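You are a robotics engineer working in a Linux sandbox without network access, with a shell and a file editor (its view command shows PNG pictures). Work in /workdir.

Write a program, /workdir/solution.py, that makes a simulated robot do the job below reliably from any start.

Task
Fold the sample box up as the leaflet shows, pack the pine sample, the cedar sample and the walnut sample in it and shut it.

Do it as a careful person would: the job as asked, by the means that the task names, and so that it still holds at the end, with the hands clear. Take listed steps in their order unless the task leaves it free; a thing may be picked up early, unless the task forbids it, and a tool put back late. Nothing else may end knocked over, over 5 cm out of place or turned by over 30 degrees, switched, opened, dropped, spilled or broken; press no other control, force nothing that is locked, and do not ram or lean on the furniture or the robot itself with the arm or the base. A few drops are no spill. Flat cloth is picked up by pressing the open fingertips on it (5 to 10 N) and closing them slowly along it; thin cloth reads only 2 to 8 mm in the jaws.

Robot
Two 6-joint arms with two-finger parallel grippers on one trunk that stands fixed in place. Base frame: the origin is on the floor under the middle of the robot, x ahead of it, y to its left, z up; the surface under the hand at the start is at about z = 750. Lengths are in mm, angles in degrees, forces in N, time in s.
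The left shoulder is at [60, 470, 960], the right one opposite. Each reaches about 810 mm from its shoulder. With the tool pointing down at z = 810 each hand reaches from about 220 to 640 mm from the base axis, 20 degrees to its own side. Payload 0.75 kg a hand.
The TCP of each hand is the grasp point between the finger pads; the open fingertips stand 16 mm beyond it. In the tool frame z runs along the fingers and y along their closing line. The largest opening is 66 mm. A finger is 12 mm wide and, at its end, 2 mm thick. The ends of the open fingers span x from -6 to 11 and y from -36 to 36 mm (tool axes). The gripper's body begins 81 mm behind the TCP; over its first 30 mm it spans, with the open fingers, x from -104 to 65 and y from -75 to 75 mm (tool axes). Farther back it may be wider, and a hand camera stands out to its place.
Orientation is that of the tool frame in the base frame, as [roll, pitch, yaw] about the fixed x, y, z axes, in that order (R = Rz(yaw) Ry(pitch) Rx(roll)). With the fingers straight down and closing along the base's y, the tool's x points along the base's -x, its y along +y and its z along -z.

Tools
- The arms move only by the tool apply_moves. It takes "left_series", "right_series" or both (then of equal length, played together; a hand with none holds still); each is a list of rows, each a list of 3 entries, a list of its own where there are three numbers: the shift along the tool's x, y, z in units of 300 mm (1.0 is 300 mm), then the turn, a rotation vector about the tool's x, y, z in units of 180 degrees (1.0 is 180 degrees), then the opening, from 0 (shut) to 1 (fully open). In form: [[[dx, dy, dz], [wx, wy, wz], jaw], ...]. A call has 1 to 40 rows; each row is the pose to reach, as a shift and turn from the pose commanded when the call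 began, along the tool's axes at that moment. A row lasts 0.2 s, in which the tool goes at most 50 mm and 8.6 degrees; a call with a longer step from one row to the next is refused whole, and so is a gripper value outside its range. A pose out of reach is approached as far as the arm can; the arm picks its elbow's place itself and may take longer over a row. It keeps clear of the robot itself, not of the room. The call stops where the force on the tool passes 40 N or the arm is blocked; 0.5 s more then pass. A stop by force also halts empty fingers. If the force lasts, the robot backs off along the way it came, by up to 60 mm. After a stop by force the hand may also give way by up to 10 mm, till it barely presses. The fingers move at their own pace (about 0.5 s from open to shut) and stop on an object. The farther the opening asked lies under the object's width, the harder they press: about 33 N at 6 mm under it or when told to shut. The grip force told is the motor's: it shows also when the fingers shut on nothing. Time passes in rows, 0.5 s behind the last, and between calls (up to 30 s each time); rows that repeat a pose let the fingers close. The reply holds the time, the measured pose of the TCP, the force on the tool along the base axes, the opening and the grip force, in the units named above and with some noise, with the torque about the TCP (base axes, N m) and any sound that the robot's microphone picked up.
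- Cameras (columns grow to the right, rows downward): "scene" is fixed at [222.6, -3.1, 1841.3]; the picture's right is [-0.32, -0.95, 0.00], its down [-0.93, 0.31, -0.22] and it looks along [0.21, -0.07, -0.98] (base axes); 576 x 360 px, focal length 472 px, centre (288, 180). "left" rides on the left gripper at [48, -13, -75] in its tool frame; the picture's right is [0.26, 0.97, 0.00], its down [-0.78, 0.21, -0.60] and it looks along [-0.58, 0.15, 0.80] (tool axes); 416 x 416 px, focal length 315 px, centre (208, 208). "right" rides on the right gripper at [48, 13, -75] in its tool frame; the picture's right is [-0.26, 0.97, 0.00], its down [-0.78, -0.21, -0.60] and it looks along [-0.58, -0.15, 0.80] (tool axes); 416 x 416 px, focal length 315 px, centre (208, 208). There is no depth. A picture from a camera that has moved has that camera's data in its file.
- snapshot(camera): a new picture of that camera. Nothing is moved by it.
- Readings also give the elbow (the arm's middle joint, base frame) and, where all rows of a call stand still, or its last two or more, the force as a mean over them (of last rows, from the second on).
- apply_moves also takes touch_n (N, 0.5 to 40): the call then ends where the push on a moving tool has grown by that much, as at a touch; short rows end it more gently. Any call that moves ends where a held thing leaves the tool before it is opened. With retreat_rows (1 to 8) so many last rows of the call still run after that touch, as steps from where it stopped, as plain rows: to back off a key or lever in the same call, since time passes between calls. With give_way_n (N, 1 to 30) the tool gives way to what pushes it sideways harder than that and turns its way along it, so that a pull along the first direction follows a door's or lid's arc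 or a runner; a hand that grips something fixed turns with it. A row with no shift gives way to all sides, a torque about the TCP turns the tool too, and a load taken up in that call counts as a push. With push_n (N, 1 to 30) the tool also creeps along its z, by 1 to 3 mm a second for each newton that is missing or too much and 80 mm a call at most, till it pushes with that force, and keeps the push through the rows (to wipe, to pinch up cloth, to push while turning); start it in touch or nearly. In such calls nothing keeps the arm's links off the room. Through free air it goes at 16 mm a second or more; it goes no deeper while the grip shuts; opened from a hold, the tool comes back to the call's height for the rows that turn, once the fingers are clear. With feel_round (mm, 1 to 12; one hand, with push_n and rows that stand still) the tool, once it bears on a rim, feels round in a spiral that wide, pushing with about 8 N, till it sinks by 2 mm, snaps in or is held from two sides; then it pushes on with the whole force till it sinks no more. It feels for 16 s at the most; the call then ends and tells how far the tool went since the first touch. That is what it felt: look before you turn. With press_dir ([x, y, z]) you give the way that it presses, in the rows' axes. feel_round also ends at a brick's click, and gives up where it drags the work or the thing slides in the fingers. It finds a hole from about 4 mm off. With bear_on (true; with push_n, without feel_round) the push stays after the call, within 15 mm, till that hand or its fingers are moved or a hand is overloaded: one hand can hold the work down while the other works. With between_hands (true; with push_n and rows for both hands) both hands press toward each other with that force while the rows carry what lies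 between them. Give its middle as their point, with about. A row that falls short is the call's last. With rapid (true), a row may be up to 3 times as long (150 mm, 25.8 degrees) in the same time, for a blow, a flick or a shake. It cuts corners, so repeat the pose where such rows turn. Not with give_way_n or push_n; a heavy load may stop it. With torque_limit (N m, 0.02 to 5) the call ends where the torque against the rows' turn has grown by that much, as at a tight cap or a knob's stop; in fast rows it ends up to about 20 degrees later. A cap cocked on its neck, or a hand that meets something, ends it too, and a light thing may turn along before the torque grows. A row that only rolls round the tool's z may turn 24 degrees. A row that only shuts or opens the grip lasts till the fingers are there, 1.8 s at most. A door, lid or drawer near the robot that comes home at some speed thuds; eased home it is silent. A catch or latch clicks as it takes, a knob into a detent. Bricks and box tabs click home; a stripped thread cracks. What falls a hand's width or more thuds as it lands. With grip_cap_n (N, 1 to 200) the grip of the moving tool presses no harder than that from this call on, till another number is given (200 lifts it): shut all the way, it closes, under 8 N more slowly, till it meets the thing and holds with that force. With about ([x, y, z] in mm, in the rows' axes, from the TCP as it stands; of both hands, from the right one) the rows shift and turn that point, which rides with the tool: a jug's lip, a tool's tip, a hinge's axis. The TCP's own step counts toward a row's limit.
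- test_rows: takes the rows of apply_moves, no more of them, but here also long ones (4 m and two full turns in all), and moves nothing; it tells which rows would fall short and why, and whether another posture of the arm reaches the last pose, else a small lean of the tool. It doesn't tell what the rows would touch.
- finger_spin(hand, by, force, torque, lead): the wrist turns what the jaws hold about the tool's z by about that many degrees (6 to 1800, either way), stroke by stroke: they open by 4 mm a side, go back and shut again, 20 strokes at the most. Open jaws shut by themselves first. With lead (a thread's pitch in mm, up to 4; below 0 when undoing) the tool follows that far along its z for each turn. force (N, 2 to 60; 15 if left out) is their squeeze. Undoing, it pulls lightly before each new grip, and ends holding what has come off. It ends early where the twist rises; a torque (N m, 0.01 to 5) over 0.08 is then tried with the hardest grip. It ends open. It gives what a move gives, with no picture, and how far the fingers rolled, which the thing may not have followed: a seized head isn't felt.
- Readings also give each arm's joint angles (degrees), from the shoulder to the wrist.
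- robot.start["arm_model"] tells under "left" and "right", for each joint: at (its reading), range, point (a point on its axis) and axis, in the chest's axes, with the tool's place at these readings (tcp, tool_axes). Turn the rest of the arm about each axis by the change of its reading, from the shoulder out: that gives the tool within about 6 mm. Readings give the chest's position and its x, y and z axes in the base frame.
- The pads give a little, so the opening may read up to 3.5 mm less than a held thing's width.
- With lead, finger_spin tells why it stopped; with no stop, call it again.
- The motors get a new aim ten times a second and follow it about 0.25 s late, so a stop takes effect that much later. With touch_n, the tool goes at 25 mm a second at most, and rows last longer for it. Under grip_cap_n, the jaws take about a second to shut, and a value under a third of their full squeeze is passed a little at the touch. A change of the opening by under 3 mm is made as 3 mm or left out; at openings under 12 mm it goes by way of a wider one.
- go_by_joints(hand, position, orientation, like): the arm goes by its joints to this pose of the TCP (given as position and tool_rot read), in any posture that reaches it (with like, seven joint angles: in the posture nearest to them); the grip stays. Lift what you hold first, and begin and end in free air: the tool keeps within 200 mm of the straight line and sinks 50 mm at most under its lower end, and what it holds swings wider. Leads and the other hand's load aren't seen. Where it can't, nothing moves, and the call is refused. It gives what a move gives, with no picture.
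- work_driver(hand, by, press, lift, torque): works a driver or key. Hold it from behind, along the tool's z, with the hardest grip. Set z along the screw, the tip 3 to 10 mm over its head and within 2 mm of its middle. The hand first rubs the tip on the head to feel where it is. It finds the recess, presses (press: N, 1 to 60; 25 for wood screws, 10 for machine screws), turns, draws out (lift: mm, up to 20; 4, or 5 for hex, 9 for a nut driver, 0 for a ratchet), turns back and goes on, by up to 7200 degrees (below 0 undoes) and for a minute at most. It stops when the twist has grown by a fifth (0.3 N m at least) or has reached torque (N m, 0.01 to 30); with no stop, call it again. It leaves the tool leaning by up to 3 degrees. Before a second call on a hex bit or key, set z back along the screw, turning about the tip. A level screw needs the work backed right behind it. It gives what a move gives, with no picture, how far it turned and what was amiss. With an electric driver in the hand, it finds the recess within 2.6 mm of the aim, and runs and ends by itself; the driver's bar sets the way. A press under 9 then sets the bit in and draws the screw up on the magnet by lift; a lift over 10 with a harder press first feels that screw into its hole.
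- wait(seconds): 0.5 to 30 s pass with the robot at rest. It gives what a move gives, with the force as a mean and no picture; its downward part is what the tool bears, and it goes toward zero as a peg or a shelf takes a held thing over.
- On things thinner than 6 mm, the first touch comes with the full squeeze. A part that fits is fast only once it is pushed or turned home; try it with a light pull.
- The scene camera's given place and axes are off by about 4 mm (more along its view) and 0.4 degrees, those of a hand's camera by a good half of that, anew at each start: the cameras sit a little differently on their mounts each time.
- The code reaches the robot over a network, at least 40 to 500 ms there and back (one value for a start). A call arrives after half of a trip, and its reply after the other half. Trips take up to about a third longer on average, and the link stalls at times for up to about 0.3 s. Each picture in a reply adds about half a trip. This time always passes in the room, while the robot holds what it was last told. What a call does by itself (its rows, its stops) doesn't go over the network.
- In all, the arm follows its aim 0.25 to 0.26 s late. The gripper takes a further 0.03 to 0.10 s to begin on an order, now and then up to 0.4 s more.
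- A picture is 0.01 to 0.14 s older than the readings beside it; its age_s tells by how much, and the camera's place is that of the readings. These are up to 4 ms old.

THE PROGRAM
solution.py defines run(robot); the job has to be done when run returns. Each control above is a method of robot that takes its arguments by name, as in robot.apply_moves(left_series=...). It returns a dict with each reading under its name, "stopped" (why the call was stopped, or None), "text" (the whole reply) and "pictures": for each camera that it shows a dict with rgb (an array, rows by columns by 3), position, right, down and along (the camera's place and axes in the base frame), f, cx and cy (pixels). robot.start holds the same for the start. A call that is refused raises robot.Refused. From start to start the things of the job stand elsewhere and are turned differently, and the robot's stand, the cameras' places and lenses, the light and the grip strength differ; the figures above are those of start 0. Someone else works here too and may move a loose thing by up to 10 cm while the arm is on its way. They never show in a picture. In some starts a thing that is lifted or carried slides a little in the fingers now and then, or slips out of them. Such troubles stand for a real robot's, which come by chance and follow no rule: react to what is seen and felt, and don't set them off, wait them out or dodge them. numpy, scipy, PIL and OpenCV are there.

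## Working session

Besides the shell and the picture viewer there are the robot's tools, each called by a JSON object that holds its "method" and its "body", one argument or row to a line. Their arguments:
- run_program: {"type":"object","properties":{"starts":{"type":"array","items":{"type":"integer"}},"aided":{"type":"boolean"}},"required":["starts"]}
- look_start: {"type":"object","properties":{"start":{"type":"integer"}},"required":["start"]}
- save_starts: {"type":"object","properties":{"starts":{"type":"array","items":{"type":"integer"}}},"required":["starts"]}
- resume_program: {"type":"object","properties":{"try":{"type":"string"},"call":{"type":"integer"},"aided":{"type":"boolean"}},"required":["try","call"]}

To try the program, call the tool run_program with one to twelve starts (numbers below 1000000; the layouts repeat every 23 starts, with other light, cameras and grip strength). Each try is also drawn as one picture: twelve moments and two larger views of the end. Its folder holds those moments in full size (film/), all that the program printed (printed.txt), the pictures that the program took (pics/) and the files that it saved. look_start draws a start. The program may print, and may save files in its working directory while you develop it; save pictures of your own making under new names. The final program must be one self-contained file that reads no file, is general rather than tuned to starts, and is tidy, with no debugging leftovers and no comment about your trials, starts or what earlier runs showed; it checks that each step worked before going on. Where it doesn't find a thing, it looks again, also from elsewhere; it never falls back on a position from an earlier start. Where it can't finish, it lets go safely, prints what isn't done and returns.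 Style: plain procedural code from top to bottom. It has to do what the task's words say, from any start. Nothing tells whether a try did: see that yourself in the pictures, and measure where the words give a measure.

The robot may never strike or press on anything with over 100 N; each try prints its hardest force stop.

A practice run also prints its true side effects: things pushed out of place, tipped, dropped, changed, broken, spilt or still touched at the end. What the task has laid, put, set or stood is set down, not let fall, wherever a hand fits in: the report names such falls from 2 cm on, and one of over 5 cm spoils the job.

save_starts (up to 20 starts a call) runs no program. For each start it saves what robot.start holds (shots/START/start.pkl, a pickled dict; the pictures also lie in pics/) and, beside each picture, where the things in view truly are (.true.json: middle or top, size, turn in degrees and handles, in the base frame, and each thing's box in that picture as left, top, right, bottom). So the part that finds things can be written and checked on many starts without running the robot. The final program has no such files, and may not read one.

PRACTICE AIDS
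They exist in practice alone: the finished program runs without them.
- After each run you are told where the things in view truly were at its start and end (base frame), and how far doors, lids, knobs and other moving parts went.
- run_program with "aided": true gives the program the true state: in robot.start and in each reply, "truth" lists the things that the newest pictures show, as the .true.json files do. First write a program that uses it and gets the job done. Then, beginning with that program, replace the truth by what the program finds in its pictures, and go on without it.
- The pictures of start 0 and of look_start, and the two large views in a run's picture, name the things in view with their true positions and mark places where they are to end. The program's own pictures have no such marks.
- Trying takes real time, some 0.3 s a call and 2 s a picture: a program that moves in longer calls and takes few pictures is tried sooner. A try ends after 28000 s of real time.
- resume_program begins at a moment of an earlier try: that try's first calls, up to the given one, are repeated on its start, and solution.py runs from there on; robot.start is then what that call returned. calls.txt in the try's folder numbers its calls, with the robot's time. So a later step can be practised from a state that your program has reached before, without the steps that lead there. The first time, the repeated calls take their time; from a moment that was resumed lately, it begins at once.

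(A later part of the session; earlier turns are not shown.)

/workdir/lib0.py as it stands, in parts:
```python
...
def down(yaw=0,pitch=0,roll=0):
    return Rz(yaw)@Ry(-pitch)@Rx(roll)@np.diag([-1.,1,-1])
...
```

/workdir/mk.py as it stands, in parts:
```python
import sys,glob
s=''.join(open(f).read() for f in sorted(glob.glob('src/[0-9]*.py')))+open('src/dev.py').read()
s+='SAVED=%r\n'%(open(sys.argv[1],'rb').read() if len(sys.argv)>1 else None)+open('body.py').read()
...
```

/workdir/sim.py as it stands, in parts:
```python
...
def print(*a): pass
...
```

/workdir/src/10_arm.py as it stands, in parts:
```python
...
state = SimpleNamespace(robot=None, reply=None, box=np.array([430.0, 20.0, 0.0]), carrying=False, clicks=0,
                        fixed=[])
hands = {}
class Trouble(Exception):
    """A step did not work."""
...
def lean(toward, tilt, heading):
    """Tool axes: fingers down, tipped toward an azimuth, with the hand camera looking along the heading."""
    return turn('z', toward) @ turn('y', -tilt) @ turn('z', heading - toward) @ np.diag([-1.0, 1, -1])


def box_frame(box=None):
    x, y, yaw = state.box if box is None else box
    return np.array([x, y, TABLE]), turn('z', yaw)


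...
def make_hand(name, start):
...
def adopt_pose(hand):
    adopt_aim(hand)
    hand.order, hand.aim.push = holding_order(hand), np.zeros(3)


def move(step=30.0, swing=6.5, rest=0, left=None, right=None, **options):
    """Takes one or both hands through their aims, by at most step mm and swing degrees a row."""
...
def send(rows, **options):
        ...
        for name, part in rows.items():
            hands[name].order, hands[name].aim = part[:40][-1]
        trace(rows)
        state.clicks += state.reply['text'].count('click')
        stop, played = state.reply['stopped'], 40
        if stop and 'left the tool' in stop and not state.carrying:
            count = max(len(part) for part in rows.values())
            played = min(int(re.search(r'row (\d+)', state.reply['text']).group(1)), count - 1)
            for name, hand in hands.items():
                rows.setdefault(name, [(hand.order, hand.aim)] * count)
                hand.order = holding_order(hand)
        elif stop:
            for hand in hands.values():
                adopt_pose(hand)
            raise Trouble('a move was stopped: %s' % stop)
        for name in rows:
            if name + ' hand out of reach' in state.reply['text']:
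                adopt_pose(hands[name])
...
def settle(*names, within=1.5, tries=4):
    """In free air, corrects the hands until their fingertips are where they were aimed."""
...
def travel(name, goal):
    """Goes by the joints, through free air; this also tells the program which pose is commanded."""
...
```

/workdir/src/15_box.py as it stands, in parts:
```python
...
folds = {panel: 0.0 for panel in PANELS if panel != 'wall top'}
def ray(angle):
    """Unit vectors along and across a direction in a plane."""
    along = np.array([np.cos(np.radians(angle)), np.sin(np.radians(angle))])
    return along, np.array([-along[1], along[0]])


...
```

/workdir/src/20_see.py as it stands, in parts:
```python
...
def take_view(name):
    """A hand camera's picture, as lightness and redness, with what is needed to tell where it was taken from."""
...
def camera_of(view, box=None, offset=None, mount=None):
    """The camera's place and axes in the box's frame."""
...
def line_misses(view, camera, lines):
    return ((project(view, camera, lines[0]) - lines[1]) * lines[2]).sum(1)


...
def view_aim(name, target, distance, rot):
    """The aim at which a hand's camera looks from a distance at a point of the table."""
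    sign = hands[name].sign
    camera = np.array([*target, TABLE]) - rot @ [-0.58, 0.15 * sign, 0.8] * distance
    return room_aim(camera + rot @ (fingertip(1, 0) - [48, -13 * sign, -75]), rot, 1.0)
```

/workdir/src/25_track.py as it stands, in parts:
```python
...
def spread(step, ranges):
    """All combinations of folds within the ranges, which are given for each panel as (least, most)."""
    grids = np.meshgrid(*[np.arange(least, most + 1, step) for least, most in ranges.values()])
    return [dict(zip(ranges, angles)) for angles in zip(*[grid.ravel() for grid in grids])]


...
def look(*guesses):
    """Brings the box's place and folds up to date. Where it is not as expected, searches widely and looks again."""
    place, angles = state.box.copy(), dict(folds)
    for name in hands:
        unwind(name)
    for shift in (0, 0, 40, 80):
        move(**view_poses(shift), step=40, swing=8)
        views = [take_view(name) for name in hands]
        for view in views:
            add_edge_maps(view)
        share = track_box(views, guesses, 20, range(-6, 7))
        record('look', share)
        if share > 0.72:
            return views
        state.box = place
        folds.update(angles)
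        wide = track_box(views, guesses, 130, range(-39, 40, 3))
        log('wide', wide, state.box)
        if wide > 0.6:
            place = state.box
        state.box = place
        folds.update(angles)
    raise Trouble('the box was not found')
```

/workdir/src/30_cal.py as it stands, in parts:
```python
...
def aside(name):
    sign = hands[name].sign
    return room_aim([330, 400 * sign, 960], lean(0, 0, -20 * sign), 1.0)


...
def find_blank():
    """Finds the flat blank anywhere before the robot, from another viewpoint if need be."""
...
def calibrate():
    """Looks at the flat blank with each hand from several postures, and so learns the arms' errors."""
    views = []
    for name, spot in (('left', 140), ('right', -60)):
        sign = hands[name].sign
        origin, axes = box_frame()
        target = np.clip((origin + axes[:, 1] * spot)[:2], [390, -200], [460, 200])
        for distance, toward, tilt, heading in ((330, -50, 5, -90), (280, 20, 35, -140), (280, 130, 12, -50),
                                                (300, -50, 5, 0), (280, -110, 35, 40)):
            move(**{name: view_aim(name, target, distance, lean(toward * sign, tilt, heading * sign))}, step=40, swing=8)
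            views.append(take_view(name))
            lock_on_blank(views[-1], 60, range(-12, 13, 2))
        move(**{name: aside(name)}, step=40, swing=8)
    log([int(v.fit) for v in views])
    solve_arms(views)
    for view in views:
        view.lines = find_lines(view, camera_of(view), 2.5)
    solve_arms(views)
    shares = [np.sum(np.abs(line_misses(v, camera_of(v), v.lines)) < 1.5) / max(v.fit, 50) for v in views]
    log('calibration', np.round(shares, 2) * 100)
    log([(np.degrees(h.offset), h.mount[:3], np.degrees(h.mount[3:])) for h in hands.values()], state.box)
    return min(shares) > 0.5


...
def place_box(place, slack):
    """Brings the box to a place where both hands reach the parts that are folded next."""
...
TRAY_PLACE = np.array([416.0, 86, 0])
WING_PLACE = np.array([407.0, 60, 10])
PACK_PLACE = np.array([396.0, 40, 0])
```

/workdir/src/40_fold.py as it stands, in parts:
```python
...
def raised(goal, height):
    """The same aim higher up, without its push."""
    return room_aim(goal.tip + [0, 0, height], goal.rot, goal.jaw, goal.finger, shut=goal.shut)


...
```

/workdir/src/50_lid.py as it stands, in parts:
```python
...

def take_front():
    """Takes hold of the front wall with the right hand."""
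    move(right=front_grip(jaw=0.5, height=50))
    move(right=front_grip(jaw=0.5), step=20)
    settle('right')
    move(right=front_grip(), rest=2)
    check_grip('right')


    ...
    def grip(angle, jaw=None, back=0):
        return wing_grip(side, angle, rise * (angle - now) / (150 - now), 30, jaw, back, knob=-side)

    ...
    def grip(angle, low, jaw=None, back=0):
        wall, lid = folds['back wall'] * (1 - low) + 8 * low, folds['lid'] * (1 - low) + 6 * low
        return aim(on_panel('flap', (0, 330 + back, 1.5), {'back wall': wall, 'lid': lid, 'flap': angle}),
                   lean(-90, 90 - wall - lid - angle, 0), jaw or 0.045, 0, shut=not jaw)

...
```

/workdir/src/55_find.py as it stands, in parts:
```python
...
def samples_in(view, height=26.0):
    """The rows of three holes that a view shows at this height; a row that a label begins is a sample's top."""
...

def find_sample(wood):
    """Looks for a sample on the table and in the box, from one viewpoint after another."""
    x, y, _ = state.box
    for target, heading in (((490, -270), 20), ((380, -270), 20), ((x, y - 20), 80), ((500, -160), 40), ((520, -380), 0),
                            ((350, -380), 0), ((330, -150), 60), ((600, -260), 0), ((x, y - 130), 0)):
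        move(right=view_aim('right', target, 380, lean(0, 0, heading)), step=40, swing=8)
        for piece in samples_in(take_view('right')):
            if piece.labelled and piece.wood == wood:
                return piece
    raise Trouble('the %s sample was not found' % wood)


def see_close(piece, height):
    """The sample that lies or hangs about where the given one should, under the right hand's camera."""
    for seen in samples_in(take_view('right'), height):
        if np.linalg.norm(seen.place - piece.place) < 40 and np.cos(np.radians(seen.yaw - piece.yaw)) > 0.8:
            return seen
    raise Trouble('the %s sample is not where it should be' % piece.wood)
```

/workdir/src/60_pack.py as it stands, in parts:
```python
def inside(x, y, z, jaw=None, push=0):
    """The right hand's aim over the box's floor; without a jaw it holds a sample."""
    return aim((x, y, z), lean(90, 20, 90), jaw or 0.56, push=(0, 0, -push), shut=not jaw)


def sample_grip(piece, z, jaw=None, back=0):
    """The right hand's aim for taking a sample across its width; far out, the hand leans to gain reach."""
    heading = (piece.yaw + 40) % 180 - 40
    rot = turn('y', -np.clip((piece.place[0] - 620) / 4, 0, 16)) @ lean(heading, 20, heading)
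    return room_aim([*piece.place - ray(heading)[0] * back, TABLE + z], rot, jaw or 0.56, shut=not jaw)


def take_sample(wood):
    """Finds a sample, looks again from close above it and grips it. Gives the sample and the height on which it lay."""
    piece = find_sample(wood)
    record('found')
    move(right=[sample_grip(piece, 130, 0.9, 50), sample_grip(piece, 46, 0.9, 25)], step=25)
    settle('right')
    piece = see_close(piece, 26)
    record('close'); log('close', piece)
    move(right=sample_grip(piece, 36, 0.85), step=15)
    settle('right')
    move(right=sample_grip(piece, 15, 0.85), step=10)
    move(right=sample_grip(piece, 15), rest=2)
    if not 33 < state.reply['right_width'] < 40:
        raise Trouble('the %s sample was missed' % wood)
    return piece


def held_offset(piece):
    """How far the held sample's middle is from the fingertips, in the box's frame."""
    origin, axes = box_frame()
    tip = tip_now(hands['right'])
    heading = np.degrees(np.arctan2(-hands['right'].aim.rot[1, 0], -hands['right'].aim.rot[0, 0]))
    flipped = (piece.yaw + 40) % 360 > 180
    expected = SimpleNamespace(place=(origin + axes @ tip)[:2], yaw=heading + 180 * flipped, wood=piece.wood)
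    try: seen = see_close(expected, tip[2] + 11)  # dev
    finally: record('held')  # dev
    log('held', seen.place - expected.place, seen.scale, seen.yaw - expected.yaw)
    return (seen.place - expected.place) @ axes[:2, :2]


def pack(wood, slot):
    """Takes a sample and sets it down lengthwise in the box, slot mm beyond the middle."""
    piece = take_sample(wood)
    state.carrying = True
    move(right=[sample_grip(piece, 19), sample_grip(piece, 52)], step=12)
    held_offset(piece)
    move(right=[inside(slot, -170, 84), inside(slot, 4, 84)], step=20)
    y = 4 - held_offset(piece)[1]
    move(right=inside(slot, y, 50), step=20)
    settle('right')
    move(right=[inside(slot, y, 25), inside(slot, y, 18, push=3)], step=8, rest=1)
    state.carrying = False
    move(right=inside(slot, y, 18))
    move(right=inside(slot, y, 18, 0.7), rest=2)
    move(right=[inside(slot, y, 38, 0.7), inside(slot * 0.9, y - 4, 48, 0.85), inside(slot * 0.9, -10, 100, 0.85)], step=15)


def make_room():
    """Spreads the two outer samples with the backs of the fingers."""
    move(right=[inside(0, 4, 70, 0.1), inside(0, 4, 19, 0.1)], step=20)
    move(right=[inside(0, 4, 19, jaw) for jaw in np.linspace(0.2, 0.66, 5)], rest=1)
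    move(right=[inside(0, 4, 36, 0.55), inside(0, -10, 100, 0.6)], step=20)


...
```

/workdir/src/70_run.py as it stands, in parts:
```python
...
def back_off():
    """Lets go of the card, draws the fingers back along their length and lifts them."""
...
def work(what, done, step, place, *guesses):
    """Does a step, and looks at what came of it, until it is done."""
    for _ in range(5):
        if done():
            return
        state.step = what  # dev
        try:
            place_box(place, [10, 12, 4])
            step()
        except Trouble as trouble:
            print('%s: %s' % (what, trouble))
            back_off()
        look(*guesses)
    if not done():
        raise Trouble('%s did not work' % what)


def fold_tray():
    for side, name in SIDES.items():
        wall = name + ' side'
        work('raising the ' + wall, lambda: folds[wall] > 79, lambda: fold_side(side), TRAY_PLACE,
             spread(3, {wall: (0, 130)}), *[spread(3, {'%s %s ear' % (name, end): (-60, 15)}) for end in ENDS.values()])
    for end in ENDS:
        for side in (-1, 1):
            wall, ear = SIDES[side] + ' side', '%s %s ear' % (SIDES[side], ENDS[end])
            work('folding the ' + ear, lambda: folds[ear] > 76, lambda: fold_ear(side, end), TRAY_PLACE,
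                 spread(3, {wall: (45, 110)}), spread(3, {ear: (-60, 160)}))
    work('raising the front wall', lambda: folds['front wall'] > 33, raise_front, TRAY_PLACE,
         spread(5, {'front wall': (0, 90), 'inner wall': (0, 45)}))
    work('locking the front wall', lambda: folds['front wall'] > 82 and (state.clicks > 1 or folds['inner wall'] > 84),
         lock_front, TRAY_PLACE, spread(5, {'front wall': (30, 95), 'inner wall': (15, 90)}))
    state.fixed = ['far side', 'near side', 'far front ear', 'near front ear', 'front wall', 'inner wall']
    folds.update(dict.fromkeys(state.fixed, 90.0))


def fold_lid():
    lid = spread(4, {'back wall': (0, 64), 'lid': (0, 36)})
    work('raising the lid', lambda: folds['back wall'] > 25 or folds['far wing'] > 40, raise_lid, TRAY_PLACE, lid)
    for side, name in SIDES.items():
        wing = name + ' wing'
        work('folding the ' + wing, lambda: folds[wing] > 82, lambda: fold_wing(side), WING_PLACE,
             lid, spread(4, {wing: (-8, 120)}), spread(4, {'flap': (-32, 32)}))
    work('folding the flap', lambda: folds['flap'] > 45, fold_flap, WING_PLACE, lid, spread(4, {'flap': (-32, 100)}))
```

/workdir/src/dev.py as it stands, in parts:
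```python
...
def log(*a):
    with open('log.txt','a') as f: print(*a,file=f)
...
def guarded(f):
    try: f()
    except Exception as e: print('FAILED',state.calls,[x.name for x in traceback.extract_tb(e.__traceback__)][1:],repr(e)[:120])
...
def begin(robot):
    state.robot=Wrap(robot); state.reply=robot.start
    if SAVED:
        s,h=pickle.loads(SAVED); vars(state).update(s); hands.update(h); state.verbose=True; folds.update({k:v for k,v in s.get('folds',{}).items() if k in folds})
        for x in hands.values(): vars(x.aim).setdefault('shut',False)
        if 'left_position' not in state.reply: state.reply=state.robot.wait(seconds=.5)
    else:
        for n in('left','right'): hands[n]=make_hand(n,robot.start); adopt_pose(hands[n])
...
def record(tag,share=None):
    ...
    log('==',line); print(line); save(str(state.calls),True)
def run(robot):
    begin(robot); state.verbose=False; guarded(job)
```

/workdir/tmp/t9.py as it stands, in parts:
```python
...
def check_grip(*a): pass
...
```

View /workdir/tmp/a.png

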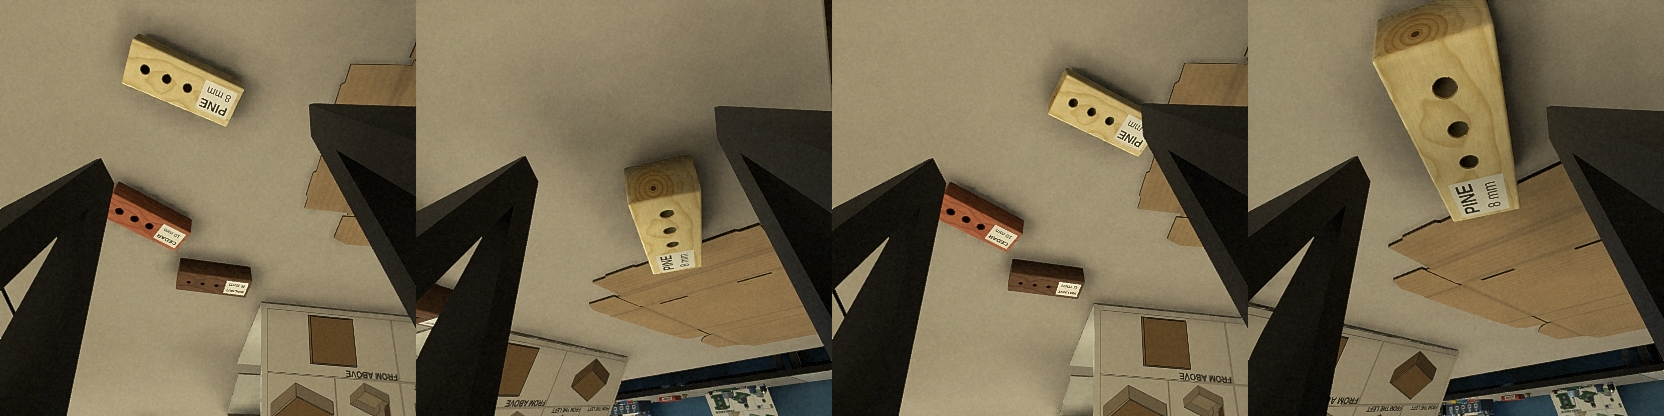

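```bash
cd /workdir
python3 - <<'E'
import re
def sub(f,a,b):
    s=open(f).read(); assert a in s,(f,a); open(f,'w').write(s.replace(a,b))
s=open('src/55_find.py').read()
a=s.index('def find_sample'); b=s.index('def see_close')
s=s[:a]+'''def find_sample(wood):
    """Looks for a sample in the last views of the box, and then from one viewpoint after another."""
    x, y, _ = state.box
    spots = [((490, -270), 20), ((380, -270), 20), ((x, y - 20), 80), ((500, -160), 40), ((520, -380), 0),
             ((350, -380), 0), ((330, -150), 60), ((600, -260), 0), ((x, y - 130), 0)]
    views = list(state.views)
    while views or spots:
        if not views:
            target, heading = spots.pop(0)
            move(right=view_aim('right', target, 380, lean(0, 0, heading)), step=40, swing=8)
            views.append(take_view('right'))
        for piece in samples_in(views.pop(0), 27.5):
            if piece.labelled and piece.wood == wood:
                return piece
    raise Trouble('the %s sample was not found' % wood)


def in_box_frame(piece):
    """A sample's middle in the box's frame, and how far its corners reach from there along x and y."""
    origin, axes = box_frame()
    along, across = np.abs(ray(piece.yaw - state.box[2]))
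    return (piece.place - origin[:2]) @ axes[:2, :2], 50 * along + 19 * across


'''+s[b:]
open('src/55_find.py','w').write(s)
sub('src/25_track.py','''        if share > 0.72:
            return views
''','''        if share > 0.72:
            state.views = views
            return
''')
sub('src/10_arm.py',"fixed=[])","fixed=[], views=[])")
s=open('src/60_pack.py').read()
a=s.index('def take_sample'); b=s.index('def held_offset')
s=s[:a]+'''def take_sample(piece, floor):
    """Looks at a sample again from close above it, and grips it. floor is the height on which it lies."""
    move(right=[sample_grip(piece, 130, 0.9, 50), sample_grip(piece, 46 + 6 * floor, 0.9, 25 + 5 * floor)], step=25)
    settle('right')
    seen = see_close(piece, 26 + floor)
    record('close')
    log('close', seen.place - piece.place, seen.yaw - piece.yaw, seen.scale)
    piece.place, piece.yaw = seen.place, seen.yaw
    jaw = 0.72 if floor else 0.85
    move(right=sample_grip(piece, 36 + floor, jaw), step=15)
    settle('right')
    move(right=sample_grip(piece, 15 + floor, jaw), step=10)
    move(right=sample_grip(piece, 15 + floor), rest=2)
    if not 33 < state.reply['right_width'] < 40:
        raise Trouble('the %s sample was missed' % piece.wood)


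'''+s[b:]
a=s.index('def pack('); b=s.index("    y = 4 - held_offset")
s=s[:a]+'''def pack(piece, slot):
    """Takes a sample and sets it down lengthwise in the box, slot mm beyond the middle."""
    in_box = np.abs(in_box_frame(piece)[0]).max() < 80
    if slot == 0 and not in_box:
        make_room()
    take_sample(piece, 3 if in_box else 0)
    state.carrying = True
    move(right=[sample_grip(piece, 21), sample_grip(piece, 52)], step=12)
    held_offset(piece)
    clear = in_box_frame(piece)[0][1] < -190
    move(right=[inside(slot, -170, 84) if clear else sample_grip(piece, 84), inside(slot, 4, 84)], step=20)
'''+s[b:]
open('src/60_pack.py','w').write(s)

sub('src/30_cal.py','''    shares = [np.sum(np.abs(line_misses(v, camera_of(v), v.lines)) < 1.5) / max(v.fit, 50) for v in views]
    log('calibration', np.round(shares, 2) * 100)
''','''    fits = [np.sum(np.abs(line_misses(v, camera_of(v), v.lines)) < 1) for v in views]
    log('calibration', np.array(fits))
''')
sub('src/30_cal.py','return min(shares) > 0.5','return np.sort(fits)[1] > 60')
sub('src/30_cal.py','and so learns the arms\' errors."""','and so learns the arms\' errors.\n\n    Tells whether the pictures agree with one another.\n    """')
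sub('src/50_lid.py','''    take_front()
    move(left=[raised(grip(20, 0, 0.7, 90), 30), grip(10, 0, 0.7, 80), grip(0, 0, 0.7, 45)])
    move(left=grip(0, 0, 0.7), step=15)
    move(left=grip(0, 0), rest=2)
    check_grip('left')
    move(left=[grip(108 * share, share) for share in np.linspace(0, 1, 10)])
''','''    now = max(0, folds['flap'])
    take_front()
    move(left=[raised(grip(max(20, now), 0, 0.7, 90), 30), grip(max(10, now), 0, 0.7, 80), grip(now, 0, 0.7, 45)])
    move(left=grip(now, 0, 0.7), step=15)
    move(left=grip(now, 0), rest=2)
    check_grip('left')
    move(left=[grip(now + (108 - now) * share, share) for share in np.linspace(0, 1, 10)])
''')
sub('src/70_run.py',"folds['flap'] > 45","folds['flap'] > 38")
sub('src/70_run.py','''            print('%s: %s' % (what, trouble))
            back_off()''','''            print('%s: %s' % (what, trouble))
            back_off()''')
sub('src/70_run.py','''    for name, hand in hands.items():
        for _ in range(3):''','''    state.carrying = False
    for name, hand in hands.items():
        for _ in range(3):''')
sub('src/70_run.py','def fold_tray():','''def set_up():
    for name in hands:
        travel(name, aside(name))
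    for _ in range(3):
        find_blank()
        if calibrate():
            look()
            place_box(TRAY_PLACE, [6, 6, 2])
            return
    raise Trouble('the pictures of the flat box did not agree')


def fold_tray():''')
open('src/70_run.py','a').write('''

def is_packed(wood):
    """Whether a sample lies in its part of the box, clear of where the wings and the flap come down."""
    piece = find_sample(wood)
    middle, reach = in_box_frame(piece)
    log('packed', wood, middle, reach, piece.scale)
    return abs(middle[0] - 1.2 * SLOTS[wood]) < 16 and np.all(np.abs(middle - [0, 6]) + reach < [79, 80])


def pack_samples():
    for wood, slot in SLOTS.items():
        work('packing the %s sample' % wood, lambda: is_packed(wood), lambda: pack(find_sample(wood), slot), PACK_PLACE)


def shut_box():
    work('shutting the lid', lambda: folds['back wall'] > 78 and folds['back wall'] + folds['lid'] > 168, shut_lid,
         PACK_PLACE, spread(5, {'back wall': (30, 95), 'lid': (10, 95)}), spread(5, {'flap': (40, 110)}))


def run(robot):
    state.robot, state.reply = robot, robot.start
    for name in ('left', 'right'):
        hands[name] = make_hand(name, robot.start)
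        adopt_pose(hands[name])
    stages = [('finding the blank', set_up), ('folding the tray', fold_tray), ('folding the lid', fold_lid),
              ('packing the samples', pack_samples), ('shutting the box', shut_box)]
    for index, (_, stage) in enumerate(stages):
        try:
            stage()
        except Trouble as trouble:
            back_off()
            print('Stopped, as %s. Not done: %s.' % (trouble, ', '.join(what for what, _ in stages[index:])))
            return
    print('The box is folded, packed and shut.')
''')
sub('src/30_cal.py',"PACK_PLACE = np.array([396.0, 40, 0])\n","PACK_PLACE = np.array([396.0, 40, 0])\nSLOTS = {'pine': 38, 'cedar': -38, 'walnut': 0}\n")
sub('src/dev.py','''def run(robot):
    begin(robot); state.verbose=False; guarded(job)''','''run_all=run
def run(robot):
    begin(robot); state.verbose=False; guarded(job)''')
E
cat > body.py <<'E'
def job():
    run_all(state.robot)
E
python3 mk.py; sed -n 68,75p src/dev.py
```

```text
    if SAVED:
        s,h=pickle.loads(SAVED); vars(state).update(s); hands.update(h); state.verbose=True; folds.update({k:v for k,v in s.get('folds',{}).items() if k in folds})
        for x in hands.values(): vars(x.aim).setdefault('shut',False)
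        if 'left_position' not in state.reply: state.reply=state.robot.wait(seconds=.5)
    else:
        for n in('left','right'): hands[n]=make_hand(n,robot.start); adopt_pose(hands[n])
NAMES={k:k.replace('far','right').replace('near','left').replace('wing','lid wing').replace('flap','lid flap') for k in PANELS}
def true_folds(*cams):
```

{"method": "run_program", "body": {
  "starts": [200,201,202],
  "aided": true
}}

```text
start 200: the program ran to its end; ended at 150 s after 102 calls; force stops 0; side effects: none; picture: runs/073_start200/film.png
truly, at the start (base frame, mm): sample box middle [441.0, 10.0, 751.0], turned -11.0 degrees; pine sample middle [329.0, -266.0, 763.0], turned -115.0 degrees; sample box inside top [442.0, 11.0, 753.0], turned -11.0 degrees; cedar sample middle [418.0, -266.0, 763.0], turned -74.0 degrees; walnut sample middle [557.0, -262.0, 763.0], turned -75.0 degrees; sample box inner wall middle [408.0, -162.0, 752.0], turned to 0.0 degrees (shut 90.0, open 0.0); sample box wall top middle [413.0, -134.0, 752.0], turned to 0.0 degrees (shut 90.0, open 0.0); sample box left side middle [331.0, 31.0, 751.0], turned to 0.0 degrees (shut 90.0, open 0.0); sample box front wall middle [419.0, -105.0, 751.0], turned to 0.0 degrees (shut 90.0, open 0.0); sample box left back ear middle [354.0, 146.0, 752.0], turned to 0.0 degrees (shut 90.0, open 0.0); sample box left front ear middle [309.0, -84.0, 751.0], turned to 0.0 degrees (shut 90.0, open 0.0); sample box right front ear middle [529.0, -127.0, 751.0], turned to 0.0 degrees (shut 90.0, open 0.0); sample box back wall middle [464.0, 125.0, 751.0], turned to -0.0 degrees (shut 90.0, open 0.0); sample box left lid wing middle [386.0, 258.0, 751.0], turned to 0.0 degrees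 (shut 90.0, open 0.0); sample box lid middle [486.0, 235.0, 751.0], turned to 0.0 degrees (shut 90.0, open 0.0); sample box right side middle [552.0, -12.0, 751.0], turned to 0.0 degrees (shut 90.0, open 0.0)
truly, at the end (base frame, mm): sample box middle [426.0, 86.0, 752.0], turned -2.0 degrees; pine sample middle [329.0, -266.0, 763.0], turned -115.0 degrees; sample box inside top [426.0, 88.0, 753.0], turned -2.0 degrees; cedar sample middle [418.0, -266.0, 763.0], turned -74.0 degrees; walnut sample middle [557.0, -262.0, 763.0], turned -75.0 degrees; sample box inner wall middle [419.0, -88.0, 752.0], turned to -0.0 degrees (shut 90.0, open 0.0); sample box wall top middle [420.0, -60.0, 752.0], turned to -0.0 degrees (shut 90.0, open 0.0); sample box lid middle [434.0, 315.0, 751.0], turned to 0.0 degrees (shut 90.0, open 0.0); sample box front wall middle [421.0, -31.0, 752.0], turned to 0.0 degrees (shut 90.0, open 0.0); sample box back wall middle [430.0, 203.0, 751.0], turned to -0.0 degrees (shut 90.0, open 0.0); sample box left lid wing middle [332.0, 322.0, 752.0], turned to 0.1 degrees (shut 90.0, open 0.0); sample box right front ear middle [533.0, -35.0, 752.0], turned to 0.0 degrees (shut 90.0, open 0.0); sample box right lid wing middle [536.0, 315.0, 752.0], turned to 0.1 degrees (shut 90.0, open 0.0); sample box left front ear middle [309.0, -27.0, 752.0], turned to 0.0 degrees (shut 90.0, open 0.0); sample box lid flap middle [438.0, 423.0, 752.0], turned to 0.0 degrees (shut 90.0, open 0.0); sample box left back ear middle [318.0, 207.0, 752.0], turned to 0.0 degrees (shut 90.0, open 0.0)
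truly, parts that move: sample box inner wall turns from 90 (shut) to 0 (open) degrees: 0 at the start, 0 to 0 on the way, -0 at the end; sample box wall top turns from 90 (shut) to 0 (open) degrees: 0 at the start, 0 to 0 on the way, -0 at the end; sample box left side turns from 90 (shut) to 0 (open) degrees: 0 at the start, 0 to 0.1 on the way, 0.1 at the end; sample box front wall turns from 90 (shut) to 0 (open) degrees: 0 at the start, 0 to 0 on the way, 0 at the end; sample box left back ear turns from 90 (shut) to 0 (open) degrees: 0 at the start, 0 to 0 on the way, 0 at the end; sample box left front ear turns from 90 (shut) to 0 (open) degrees: 0 at the start, 0 to 0 on the way, 0 at the end; sample box right front ear turns from 90 (shut) to 0 (open) degrees: 0 at the start, 0 to 0 on the way, 0 at the end; sample box back wall turns from 90 (shut) to 0 (open) degrees: -0 at the start, -0 to -0 on the way, -0 at the end
30  0.93 434,11,-11  
39  0.93 432,72,-8  
48  0.94 426,83,-7  
57  0.94 423,83,-6  
66  0.94 422,85,-5  
75  0.94 421,88,-4  
84  0.94 418,85,-3  
93  0.94 418,85,-2  
102  0.94 418,88,-2  
Stopped, as the box could not be slid into place. Not done: finding the blank, folding the tray, folding the lid, packing the samples, shutting the box.

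start 201: the program ran to its end; ended at 38 s after 21 calls; force stops 0; side effects: none; picture: runs/073_start201/film.png
truly, at the start (base frame, mm): sample box middle [470.0, 45.0, 751.0], turned -9.0 degrees; pine sample middle [400.0, -302.0, 763.0], turned -76.0 degrees; sample box inside top [470.0, 47.0, 753.0], turned -9.0 degrees; cedar sample middle [474.0, -278.0, 763.0], turned -87.0 degrees; walnut sample middle [539.0, -311.0, 763.0], turned -81.0 degrees; sample box inner wall middle [442.0, -127.0, 751.0], turned to 0.0 degrees (shut 90.0, open 0.0); sample box wall top middle [447.0, -99.0, 751.0], turned to -0.0 degrees (shut 90.0, open 0.0); sample box left side middle [359.0, 63.0, 751.0], turned to 0.0 degrees (shut 90.0, open 0.0); sample box left front ear middle [341.0, -53.0, 751.0], turned to -0.0 degrees (shut 90.0, open 0.0); sample box front wall middle [451.0, -71.0, 751.0], turned to -0.0 degrees (shut 90.0, open 0.0); sample box left back ear middle [378.0, 178.0, 751.0], turned to 0.0 degrees (shut 90.0, open 0.0); sample box right front ear middle [562.0, -89.0, 751.0], turned to -0.0 degrees (shut 90.0, open 0.0); sample box back wall middle [489.0, 161.0, 751.0], turned to -0.0 degrees (shut 90.0, open 0.0); sample box left lid wing middle [407.0, 291.0, 751.0], turned to 0.0 degrees (shut 90.0, open 0.0); sample box right side middle [581.0, 27.0, 751.0], turned to 0.0 degrees (shut 90.0, open 0.0); sample box lid middle [507.0, 271.0, 751.0], turned to 0.0 degrees (shut 90.0, open 0.0)
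truly, at the end (base frame, mm): sample box middle [470.0, 45.0, 751.0], turned -9.0 degrees; pine sample middle [400.0, -302.0, 763.0], turned -76.0 degrees; sample box inside top [470.0, 47.0, 753.0], turned -9.0 degrees; cedar sample middle [474.0, -278.0, 763.0], turned -87.0 degrees; walnut sample middle [539.0, -311.0, 763.0], turned -81.0 degrees; sample box left lid wing middle [407.0, 291.0, 751.0], turned to 0.0 degrees (shut 90.0, open 0.0); sample box front wall middle [451.0, -71.0, 751.0], turned to -0.0 degrees (shut 90.0, open 0.0); sample box left front ear middle [341.0, -53.0, 751.0], turned to -0.0 degrees (shut 90.0, open 0.0); sample box wall top middle [447.0, -99.0, 751.0], turned to -0.0 degrees (shut 90.0, open 0.0); sample box inner wall middle [442.0, -127.0, 751.0], turned to 0.0 degrees (shut 90.0, open 0.0); sample box lid flap middle [524.0, 377.0, 751.0], turned to 0.0 degrees (shut 90.0, open 0.0); sample box left side middle [359.0, 63.0, 751.0], turned to 0.0 degrees (shut 90.0, open 0.0); sample box lid middle [507.0, 271.0, 751.0], turned to 0.0 degrees (shut 90.0, open 0.0); sample box left back ear middle [378.0, 178.0, 751.0], turned to 0.0 degrees (shut 90.0, open 0.0); sample box right front ear middle [562.0, -89.0, 751.0], turned to -0.0 degrees (shut 90.0, open 0.0); sample box right side middle [581.0, 27.0, 751.0], turned to 0.0 degrees (shut 90.0, open 0.0)
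truly, parts that move: sample box inner wall turns from 90 (shut) to 0 (open) degrees: 0 at the start, 0 to 0 on the way, 0 at the end; sample box wall top turns from 90 (shut) to 0 (open) degrees: -0 at the start, -0 to -0 on the way, -0 at the end; sample box left side turns from 90 (shut) to 0 (open) degrees: 0 at the start, 0 to 0 on the way, 0 at the end; sample box left front ear turns from 90 (shut) to 0 (open) degrees: -0 at the start, -0 to -0 on the way, -0 at the end; sample box front wall turns from 90 (shut) to 0 (open) degrees: -0 at the start, -0 to -0 on the way, -0 at the end; sample box left back ear turns from 90 (shut) to 0 (open) degrees: 0 at the start, 0 to 0 on the way, 0 at the end; sample box right front ear turns from 90 (shut) to 0 (open) degrees: -0 at the start, -0 to -0 on the way, -0 at the end; sample box back wall turns from 90 (shut) to 0 (open) degrees: -0 at the start, -0 to -0 on the way, -0 at the end
Stopped, as a pose is out of the right arm's reach. Not done: finding the blank, folding the tray, folding the lid, packing the samples, shutting the box.

start 202: the program ran to its end; ended at 988 s after 555 calls; force stops 0; side effects: none; picture: runs/073_start202/film.png
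truly, at the start (base frame, mm): sample box middle [420.0, 11.0, 751.0], turned -22.0 degrees; pine sample middle [316.0, -256.0, 763.0], turned -90.0 degrees; sample box inside top [420.0, 13.0, 753.0], turned -22.0 degrees; cedar sample middle [536.0, -317.0, 763.0], turned -87.0 degrees; walnut sample middle [613.0, -306.0, 763.0], turned -107.0 degrees; sample box left side middle [315.0, 53.0, 751.0], turned to 0.0 degrees (shut 90.0, open 0.0); sample box left front ear middle [272.0, -56.0, 751.0], turned to -0.0 degrees (shut 90.0, open 0.0); sample box front wall middle [376.0, -98.0, 751.0], turned to -0.0 degrees (shut 90.0, open 0.0); sample box left back ear middle [359.0, 161.0, 751.0], turned to 0.0 degrees (shut 90.0, open 0.0); sample box back wall middle [463.0, 120.0, 751.0], turned to -0.0 degrees (shut 90.0, open 0.0); sample box wall top middle [365.0, -124.0, 751.0], turned to -0.0 degrees (shut 90.0, open 0.0); sample box inner wall middle [354.0, -151.0, 751.0], turned to 0.0 degrees (shut 90.0, open 0.0); sample box right side middle [524.0, -31.0, 751.0], turned to 0.0 degrees (shut 90.0, open 0.0); sample box right back ear middle [567.0, 78.0, 751.0], turned to 0.0 degrees (shut 90.0, open 0.0); sample box left lid wing middle [412.0, 265.0, 751.0], turned to 0.0 degrees (shut 90.0, open 0.0); sample box lid middle [505.0, 224.0, 751.0], turned to 0.0 degrees (shut 90.0, open 0.0)
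truly, at the end (base frame, mm): sample box wall top middle [407.0, -42.0, 802.0], turned to 91.4 degrees (shut 90.0, open 0.0); sample box front wall middle [407.0, -46.0, 777.0], turned to 89.5 degrees (shut 90.0, open 0.0); sample box lid flap middle [407.0, -34.0, 780.0], turned to 85.5 degrees (shut 90.0, open 0.0); sample box inner wall middle [407.0, -39.0, 777.0], turned to 89.1 degrees (shut 90.0, open 0.0); sample box lid middle [405.0, 53.0, 802.0], turned to 92.8 degrees (shut 90.0, open 0.0); sample box left lid wing middle [323.0, 48.0, 782.0], turned to 89.2 degrees (shut 90.0, open 0.0); sample box right side middle [492.0, 48.0, 777.0], turned to 90.3 degrees (shut 90.0, open 0.0); sample box left side middle [319.0, 44.0, 777.0], turned to 90.0 degrees (shut 90.0, open 0.0); sample box back wall middle [403.0, 139.0, 777.0], turned to 87.5 degrees (shut 90.0, open 0.0); leaflet middle [745.0, -16.0, 883.0], turned -83.0 degrees
truly, parts that move: sample box left side turns from 90 (shut) to 0 (open) degrees: 0 at the start, 0 to 161.1 on the way, 90 at the end; sample box left front ear turns from 90 (shut) to 0 (open) degrees: -0 at the start, -78.9 to 150.1 on the way, 89.6 at the end; sample box front wall turns from 90 (shut) to 0 (open) degrees: -0 at the start, -0.1 to 91 on the way, 89.5 at the end; sample box left back ear turns from 90 (shut) to 0 (open) degrees: 0 at the start, -78.9 to 161.1 on the way, 89.5 at the end; sample box back wall turns from 90 (shut) to 0 (open) degrees: -0 at the start, -0.6 to 90.6 on the way, 87.5 at the end; sample box wall top turns from 90 (shut) to 0 (open) degrees: -0 at the start, -0 to 97.3 on the way, 91.4 at the end; sample box inner wall turns from 90 (shut) to 0 (open) degrees: 0 at the start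, 0 to 111.1 on the way, 89.1 at the end; sample box right side turns from 90 (shut) to 0 (open) degrees: 0 at the start, 0 to 160.8 on the way, 90.3 at the end
each, approached as far as the arm can: row 1 (row 1: the arm would meet the other arm; short by 9.0 mm and 1.0 degrees)
the left hand fell short of a pose
a pose is out of the right arm's reach
a pose is out of the right arm's reach
a pose is out of the right arm's reach
233 ltfw 0.86 416,81,1  ns=90 ffe=126 nfe=121 fw=89 iw=67(90)
#251 474s let_off | l [-72 -84 56] e[1. 1.5 -23.3] F[1 -3 -6] 7 w0.0/20 | r* [0 -89 7] e[0.4 -1.2 -1.8] F[-7 -11 12] 18 w8.9/8 left hand out of reach, approached as far as the arm can: row 6 (row 6: the arm would meet the other arm; short by 10.0 mm and 0.0 degrees)
locking the front wall: the left hand fell short of a pose
#252 475s back_off | l [-72 -84 56] e[-0.1 -0.1 0.3] F[1 -4 -7] 8 w0.0/20 | r* [0 -89 7] e[0.4 -1.1 -1.8] F[-8 -11 12] 18 w8.9/8 left hand out of reach, approached as far as the arm can: row 1 (row 1: the arm would meet the other arm; short by 10.0 mm and 1.0 degrees)
the left hand fell short of a pose
#253 476s back_off | l [-72 -84 57] e[-0. -0.1 0.2] F[2 -3 -6] 7 w0.0/20 | r* [0 -89 7] e[0.4 -1.1 -1.8] F[-7 -11 12] 18 w8.9/8 left hand out of reach, approached as far as the arm can: row 1 (row 1: the arm would meet the other arm; short by 10.0 mm and 1.0 degrees)
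the left hand fell short of a pose
#254 477s back_off | l [-72 -84 57] e[0.2 -0. 0.5] F[1 -3 -6] 7 w0.0/20 | r* [0 -89 7] e[0.4 -1.1 -1.9] F[-7 -10 11] 16 w8.9/8 left hand out of reach, approached as far as the arm can: row 1 (row 1: the arm would meet the other arm; short by 10.0 mm and 1.0 degrees)
the left hand fell short of a pose
260 ltfw 0.88 418,81,-0  ffe=139 nfe=115 iw=89
282 rtl 0.92 419,81,-0  ffe=90 nfe=90 bw=40 l=17
295 ftfw 0.91 403,64,11  
322 ftfw 0.91 404,68,12  l=12 f=-20 fw=88
346 ftnw 0.88 405,72,12  l=15 f=-2(2) nw=74(88)
361 ftnw 0.90 407,63,10  bw=37 nw=87
386 ftnw 0.90 405,66,11  f=2
405 ftf 0.88 406,70,11  bw=3(7) l=26(14) f=31(57) fw=92(88) nw=92
427 ftf 0.88 407,72,11  l=22(14) f=43(63) fw=93(88)
442 ptps 0.90 398,42,0  bw=-2(6) l=28(14) f=44(63) fw=89
packing the pine sample: a move was stopped: stopped in row 5 (right hand): the held thing left the tool; the commanded pose is now the measured one
457 ptps 0.90 397,43,0  bw=-2(6) l=27(14) f=45(63)
483 ptps 0.90 398,42,0  bw=-2(6) l=28(14) f=45(63)
503 ptcs 0.89 398,42,0  bw=-2(6) l=28(14) f=42(63)
536 ptws 0.89 398,42,0  bw=-2(6) l=28(14) f=42(63)
555 stl 0.82 401,49,1 e[ 1.  6. -0.] nbe=98 bw=84(88) l=91 f=56(86) fw=97(88) nw=82(89)
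The box is folded, packed and shut.
```

```bash
cd /workdir; grep -v "^#" runs/073_start202/printed.txt | head -24; grep -n -E "lock_front|roll_front|clicks" runs/073_start202/log.txt | cut -c1-230 | head -40; grep -E "^calib" runs/073*/log.txt; sed -n '/== 48 /,/== 66 /p' runs/073_start200/log.txt | cut -c1-200
```

```text
30  0.95 415,8,-22  
39  0.93 424,69,-8  
48  0.93 419,90,-0  
69 rtfs 0.93 415,91,1  fs=96 ffe=-44 fbe=-43
89 rtns 0.93 415,89,1  ns=96 nfe=-45 nbe=-43
108 ftnbe 0.91 415,90,2  ns=86 nfe=-22 nbe=93
128 ftfbe 0.91 416,86,2  fs=91 ffe=-23 fbe=93
147 ftnfe 0.91 416,84,2  nfe=90
163 ftffe 0.91 413,88,0  ffe=98
185 rtfw 0.89 412,88,1  fw=47 iw=16
204 ltfw 0.85 412,92,1  ffe=102(90) nfe=101(90) fw=81(90) iw=71(90)
locking the front wall: the left hand fell short of a pose
the left hand fell short of a pose
the left hand fell short of a pose
the left hand fell short of a pose
a pose is out of the right arm's reach
a pose is out of the right arm's reach
a pose is out of the right arm's reach
233 ltfw 0.86 416,81,1  ns=90 ffe=126 nfe=121 fw=89 iw=67(90)
locking the front wall: the left hand fell short of a pose
the left hand fell short of a pose
the left hand fell short of a pose
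the left hand fell short of a pose
260 ltfw 0.88 418,81,-0  ffe=139 nfe=115 iw=89
163:#189 362s roll_front | l* [-3 77 6] e[-0.2 0.1 -0.1] F[2 -1 16] 16 w0.0/22 | r [0 -173 70] e[-0. -1.1 -0.5] F[2 0 3] 4 w65.9/0
164:#190 366s roll_front | l* [-3 77 6] e[-0.2 0.2 -0.2] F[2 -1 17] 17 w0.0/22 | r [1 -79 70] e[0.7 -5.4 -2.3] F[-10 -13 3] 17 w65.4/0
165:#191 367s roll_front | l* [-3 77 6] e[-0.2 0.4 -0.2] F[1 -1 17] 17 w0.0/22 | r [3 -66 55] e[3. -3.5 1.5] F[-7 -10 7] 14 w65.9/0
166:#192 368s roll_front | l* [-3 77 6] e[-0.2 0.4 -0.2] F[1 -4 17] 17 w0.0/22 | r [4 -63 49] e[4.1 -1.6 5.3] F[-6 -10 10] 16 w47.7/1
167:#193 371s roll_front | l* [-3 77 6] e[-0.2 0.3 -0.1] F[2 -2 17] 17 w0.0/22 | r [0 -59 15] e[-0.2 4.5 6.3] F[-8 -13 4] 16 w36.7/0
168:#194 373s roll_front | l* [-3 77 6] e[-0.2 0.5 -0.1] F[1 -3 18] 18 w0.0/22 | r [0 -75 18] e[0.2 5. 6.8] F[7 15 -2] 16 w17.9/16
169:#195 374s lock_front | l* [-3 78 6] e[-0.3 1. -0.1] F[3 -1 18] 18 w0.0/22 | r [1 -87 19] e[1.1 0.7 3.1] F[9 15 -2] 17 w8.2/27
170:#196 376s lock_front | l* [-3 78 6] e[-0.2 1.1 -0.3] F[3 -2 18] 18 w0.0/22 | r [1 -87 19] e[1. 0.8 2.6] F[6 9 5] 12 w8.7/10
171:#197 378s lock_front | l* [-3 78 6] e[-0.2 1.1 -0.1] F[-1 0 16] 16 w0.0/22 | r [1 -87 14] e[0.9 0.9 3. ] F[4 2 13] 14 w9.1/9 heard: click, click
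172:clicks 2
174:#199 381s lock_front | r [1 -76 9] e[0.6 -2.4 -4.5] F[-3 -5 -4] 6 w27.9/0
175:#200 383s lock_front | r [-1 -60 98] e[-0.6 -0.4 -2.1] F[10 13 -2] 17 w63.6/0
181:#208 398s roll_front | l* [-3 76 6] e[-0.4 0.3 -0.1] F[0 -1 16] 17 w0.0/20 | r [0 -113 93] e[0. -1.1 -2. ] F[-6 -6 3] 9 w63.6/0
182:#209 402s roll_front | l* [-3 76 6] e[-0.4 0.5 -0.1] F[1 -2 17] 17 w0.0/21 | r [-2 -60 37] e[-1.9 -3. -5.5] F[-8 -10 2] 13 w44.6/0
183:#210 404s roll_front | l* [-3 76 6] e[-0.4 0.5 -0.1] F[1 -2 16] 16 w0.0/21 | r [0 -63 10] e[0.5 -0.2 0.6] F[-7 -13 3] 15 w36.3/0
184:#211 406s roll_front | l* [-3 76 6] e[-0.5 0.6 -0.1] F[1 -1 17] 17 w0.0/21 | r [0 -82 10] e[-0.5 -1.7 -1.1] F[11 20 -4] 23 w15.4/0
185:#212 408s lock_front | l* [-3 76 6] e[-0.5 0.8 -0.1] F[1 0 18] 18 w0.0/21 | r [0 -90 12] e[0.1 -1.6 -4.3] F[10 19 -3] 22 w8.4/28
186:#213 410s lock_front | l* [-3 76 6] e[-0.6 0.8 -0.1] F[0 -1 17] 17 w0.0/21 | r [0 -90 12] e[-0.5 -1.7 -4. ] F[2 6 -3] 7 w8.7/10
187:#214 412s lock_front | l* [-3 76 6] e[-0.6 0.7 -0.2] F[1 -2 17] 17 w0.0/21 | r [-1 -89 9] e[-0.8 -1. -1.8] F[-3 -6 13] 14 w8.9/8
188:clicks 0
190:#216 415s lock_front | r [0 -89 11] e[-0.1 -1.3 -2.6] F[-11 -15 2] 18 w8.9/9
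191:#217 418s lock_front | l [-74 -85 66] e[-1.7 0.7 -0.1] F[-3 7 2] 8 w0.0/21 | r* [-1 -88 12] e[-0.8 0.1 -2.4] F[-5 -7 0] 9 w8.9/8
194:#220 421s lock_front | l [-72 -87 56] e[0.1 -1.1 2.3] F[-3 3 11] 12 w0.0/21 | r* [1 -89 11] e[1.3 -1.4 -2.7] F[-6 -7 1] 9 w8.9/8
196:#222 424s lock_front | l* [-71 -86 54] e[0.8 1.1 -2. ] F[4 -3 24] 25 w0.0/22 | r [1 -89 7] e[0.6 -1.3 -2.4] F[8 10 9] 16 w8.9/8
209:#237 448s roll_front | l* [-3 76 6] e[-0.3 0.2 -0.1] F[0 0 17] 17 w0.0/19 | r [-1 -113 94] e[-1.1 -0.6 -0.6] F[-7 -6 3] 9 w65.9/0
210:#238 451s roll_front | l* [-3 76 6] e[-0.4 0.3 -0.2] F[1 -1 17] 17 w0.0/20 | r [-1 -60 37] e[-1.1 -3.1 -4.7] F[-7 -9 2] 12 w44.5/0
211:#239 454s roll_front | l* [-3 76 6] e[-0.4 0.3 -0.2] F[0 -1 17] 17 w0.0/20 | r [0 -63 9] e[-0.5 -0.1 0.2] F[-9 -18 2] 20 w36.5/0
212:#240 456s roll_front | l* [-3 76 6] e[-0.5 0.4 -0.2] F[0 -1 17] 17 w0.0/20 | r [0 -82 9] e[0.4 -1.5 -1.6] F[7 13 -4] 15 w15.0/0
213:#241 457s lock_front | l* [-3 76 6] e[-0.6 0.3 -0.1] F[1 -1 16] 16 w0.0/20 | r [0 -88 11] e[0.1 -0.1 -4.6] F[11 18 -2] 22 w8.4/28
214:#242 459s lock_front | l* [-4 76 6] e[-0.9 0.3 0.1] F[0 -1 18] 18 w0.0/20 | r [-1 -88 12] e[-0.7 -0.1 -3.5] F[5 9 -8] 13 w8.7/10
215:#243 461s lock_front | l* [-4 76 6] e[-1.2 0. -0.1] F[0 -2 17] 17 w0.0/20 | r [-2 -89 9] e[-2.1 -0.5 -2.3] F[-3 -6 11] 13 w8.9/8
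216:clicks 0
218:#245 464s lock_front | r [-1 -89 12] e[-0.8 -1.1 -2.5] F[-11 -14 2] 18 w8.9/8
219:#246 467s lock_front | l [-74 -86 66] e[-2.2 0.2 0. ] F[-2 9 2] 9 w0.0/19 | r* [-1 -89 11] e[-0.9 -0.7 -2.5] F[-3 -3 1] 4 w8.9/8
221:#248 469s lock_front | l [-74 -87 56] e[-1.6 -0.7 1.8] F[-3 0 11] 11 w0.0/20 | r* [1 -90 11] e[1.4 -1.7 -2.8] F[-3 -4 2] 5 w8.9/9
223:#250 473s lock_front | l* [-73 -85 54] e[0.7 1.4 -1.4] F[4 2 24] 24 w0.0/20 | r [1 -89 7] e[0.5 -1.1 -1.9] F[-9 -11 12] 18 w8.9/9
runs/073_start200/log.txt:calibration [727 356 449 393 302 732 364 416 315 368]
runs/073_start202/log.txt:calibration [724 392 509 455 508 772 396 471 396 399]
== 48  0.94 426,83,-7  
#49 76s slide_box | l [0 202 100] e[0.2 1.7 -0.4] F[1 1 3] 3 w66.0/0 | r [-1 -61 103] e[-1.5 -1.3 0.8] F[2 1 4] 4 w66.0/0
#50 77s slide_box | l [0 201 40] e[0.2 1.5 0. ] F[3 0 3] 4 w66.0/0 | r [-1 -60 44] e[-1.4 -0.4 1.9] F[1 3 3] 4 w66.0/0
#51 78s slide_box | l [-4 201 -1] e[-3.5 1.3 -3.6] F[2 0 4] 5 w66.0/0 | r [-2 -64 5] e[-2.2 -4.5 -0.1] F[-8 -12 12] 18 w66.0/0
#52 81s slide_box | l [-52 201 0] e[-2.2 2. -2.8] F[9 -3 -5] 11 w66.0/0 | r [-2 -58 5] e[2.1 -0.7 0.3] F[-4 -6 6] 10 w65.8/0
#53 83s slide_box | l [-50 199 100] e[-0.2 -0.5 0.4] F[0 1 -5] 5 w66.0/0 | r [-2 -59 101] e[2. -1.8 -1.2] F[2 1 -6] 6 w66.0/0
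#54 85s look | l [5 216 279] e[-0. 0.6 -1.3] F[-12 4 -5] 13 w66.0/0 | r [6 -202 269] e[0.7 -2.3 -0.7] F[-14 -10 -6] 19 w66.0/0
== 57  0.94 423,83,-6  
#58 89s slide_box | l [0 201 100] e[-0.4 0.6 -0.4] F[2 0 4] 4 w66.0/0 | r [-2 -60 103] e[-1.8 0.2 1.1] F[1 1 3] 4 w66.0/0
#59 90s slide_box | l [-1 199 39] e[-0.7 -0.7 -0.6] F[2 -1 4] 5 w66.0/0 | r [-2 -60 44] e[-2.1 0.1 1.6] F[1 3 3] 4 w66.0/0
#60 92s slide_box | l [-4 201 -1] e[-3.5 0.5 -3.6] F[0 0 5] 5 w66.0/0 | r [-2 -63 5] e[-1.7 -2.8 0. ] F[-3 -4 9] 11 w66.0/0
#61 94s slide_box | l [-44 201 0] e[-2.2 1.4 -2.7] F[9 -3 -5] 10 w66.0/0 | r [-2 -58 5] e[0.1 -0.3 -0. ] F[-6 -9 6] 13 w65.8/0
#62 97s slide_box | l [-42 199 101] e[0.7 -0.3 1.4] F[-3 2 -6] 6 w66.0/0 | r [-1 -59 100] e[0.8 -1.8 -2.3] F[0 0 -5] 5 w66.0/0
#63 98s look | l [4 215 277] e[-0.5 -0.4 -2.7] F[-11 4 -5] 12 w66.0/0 | r [7 -202 270] e[1.8 -1.7 -0.3] F[-13 -10 -6] 18 w66.0/0
== 66  0.94 422,85,-5  
```

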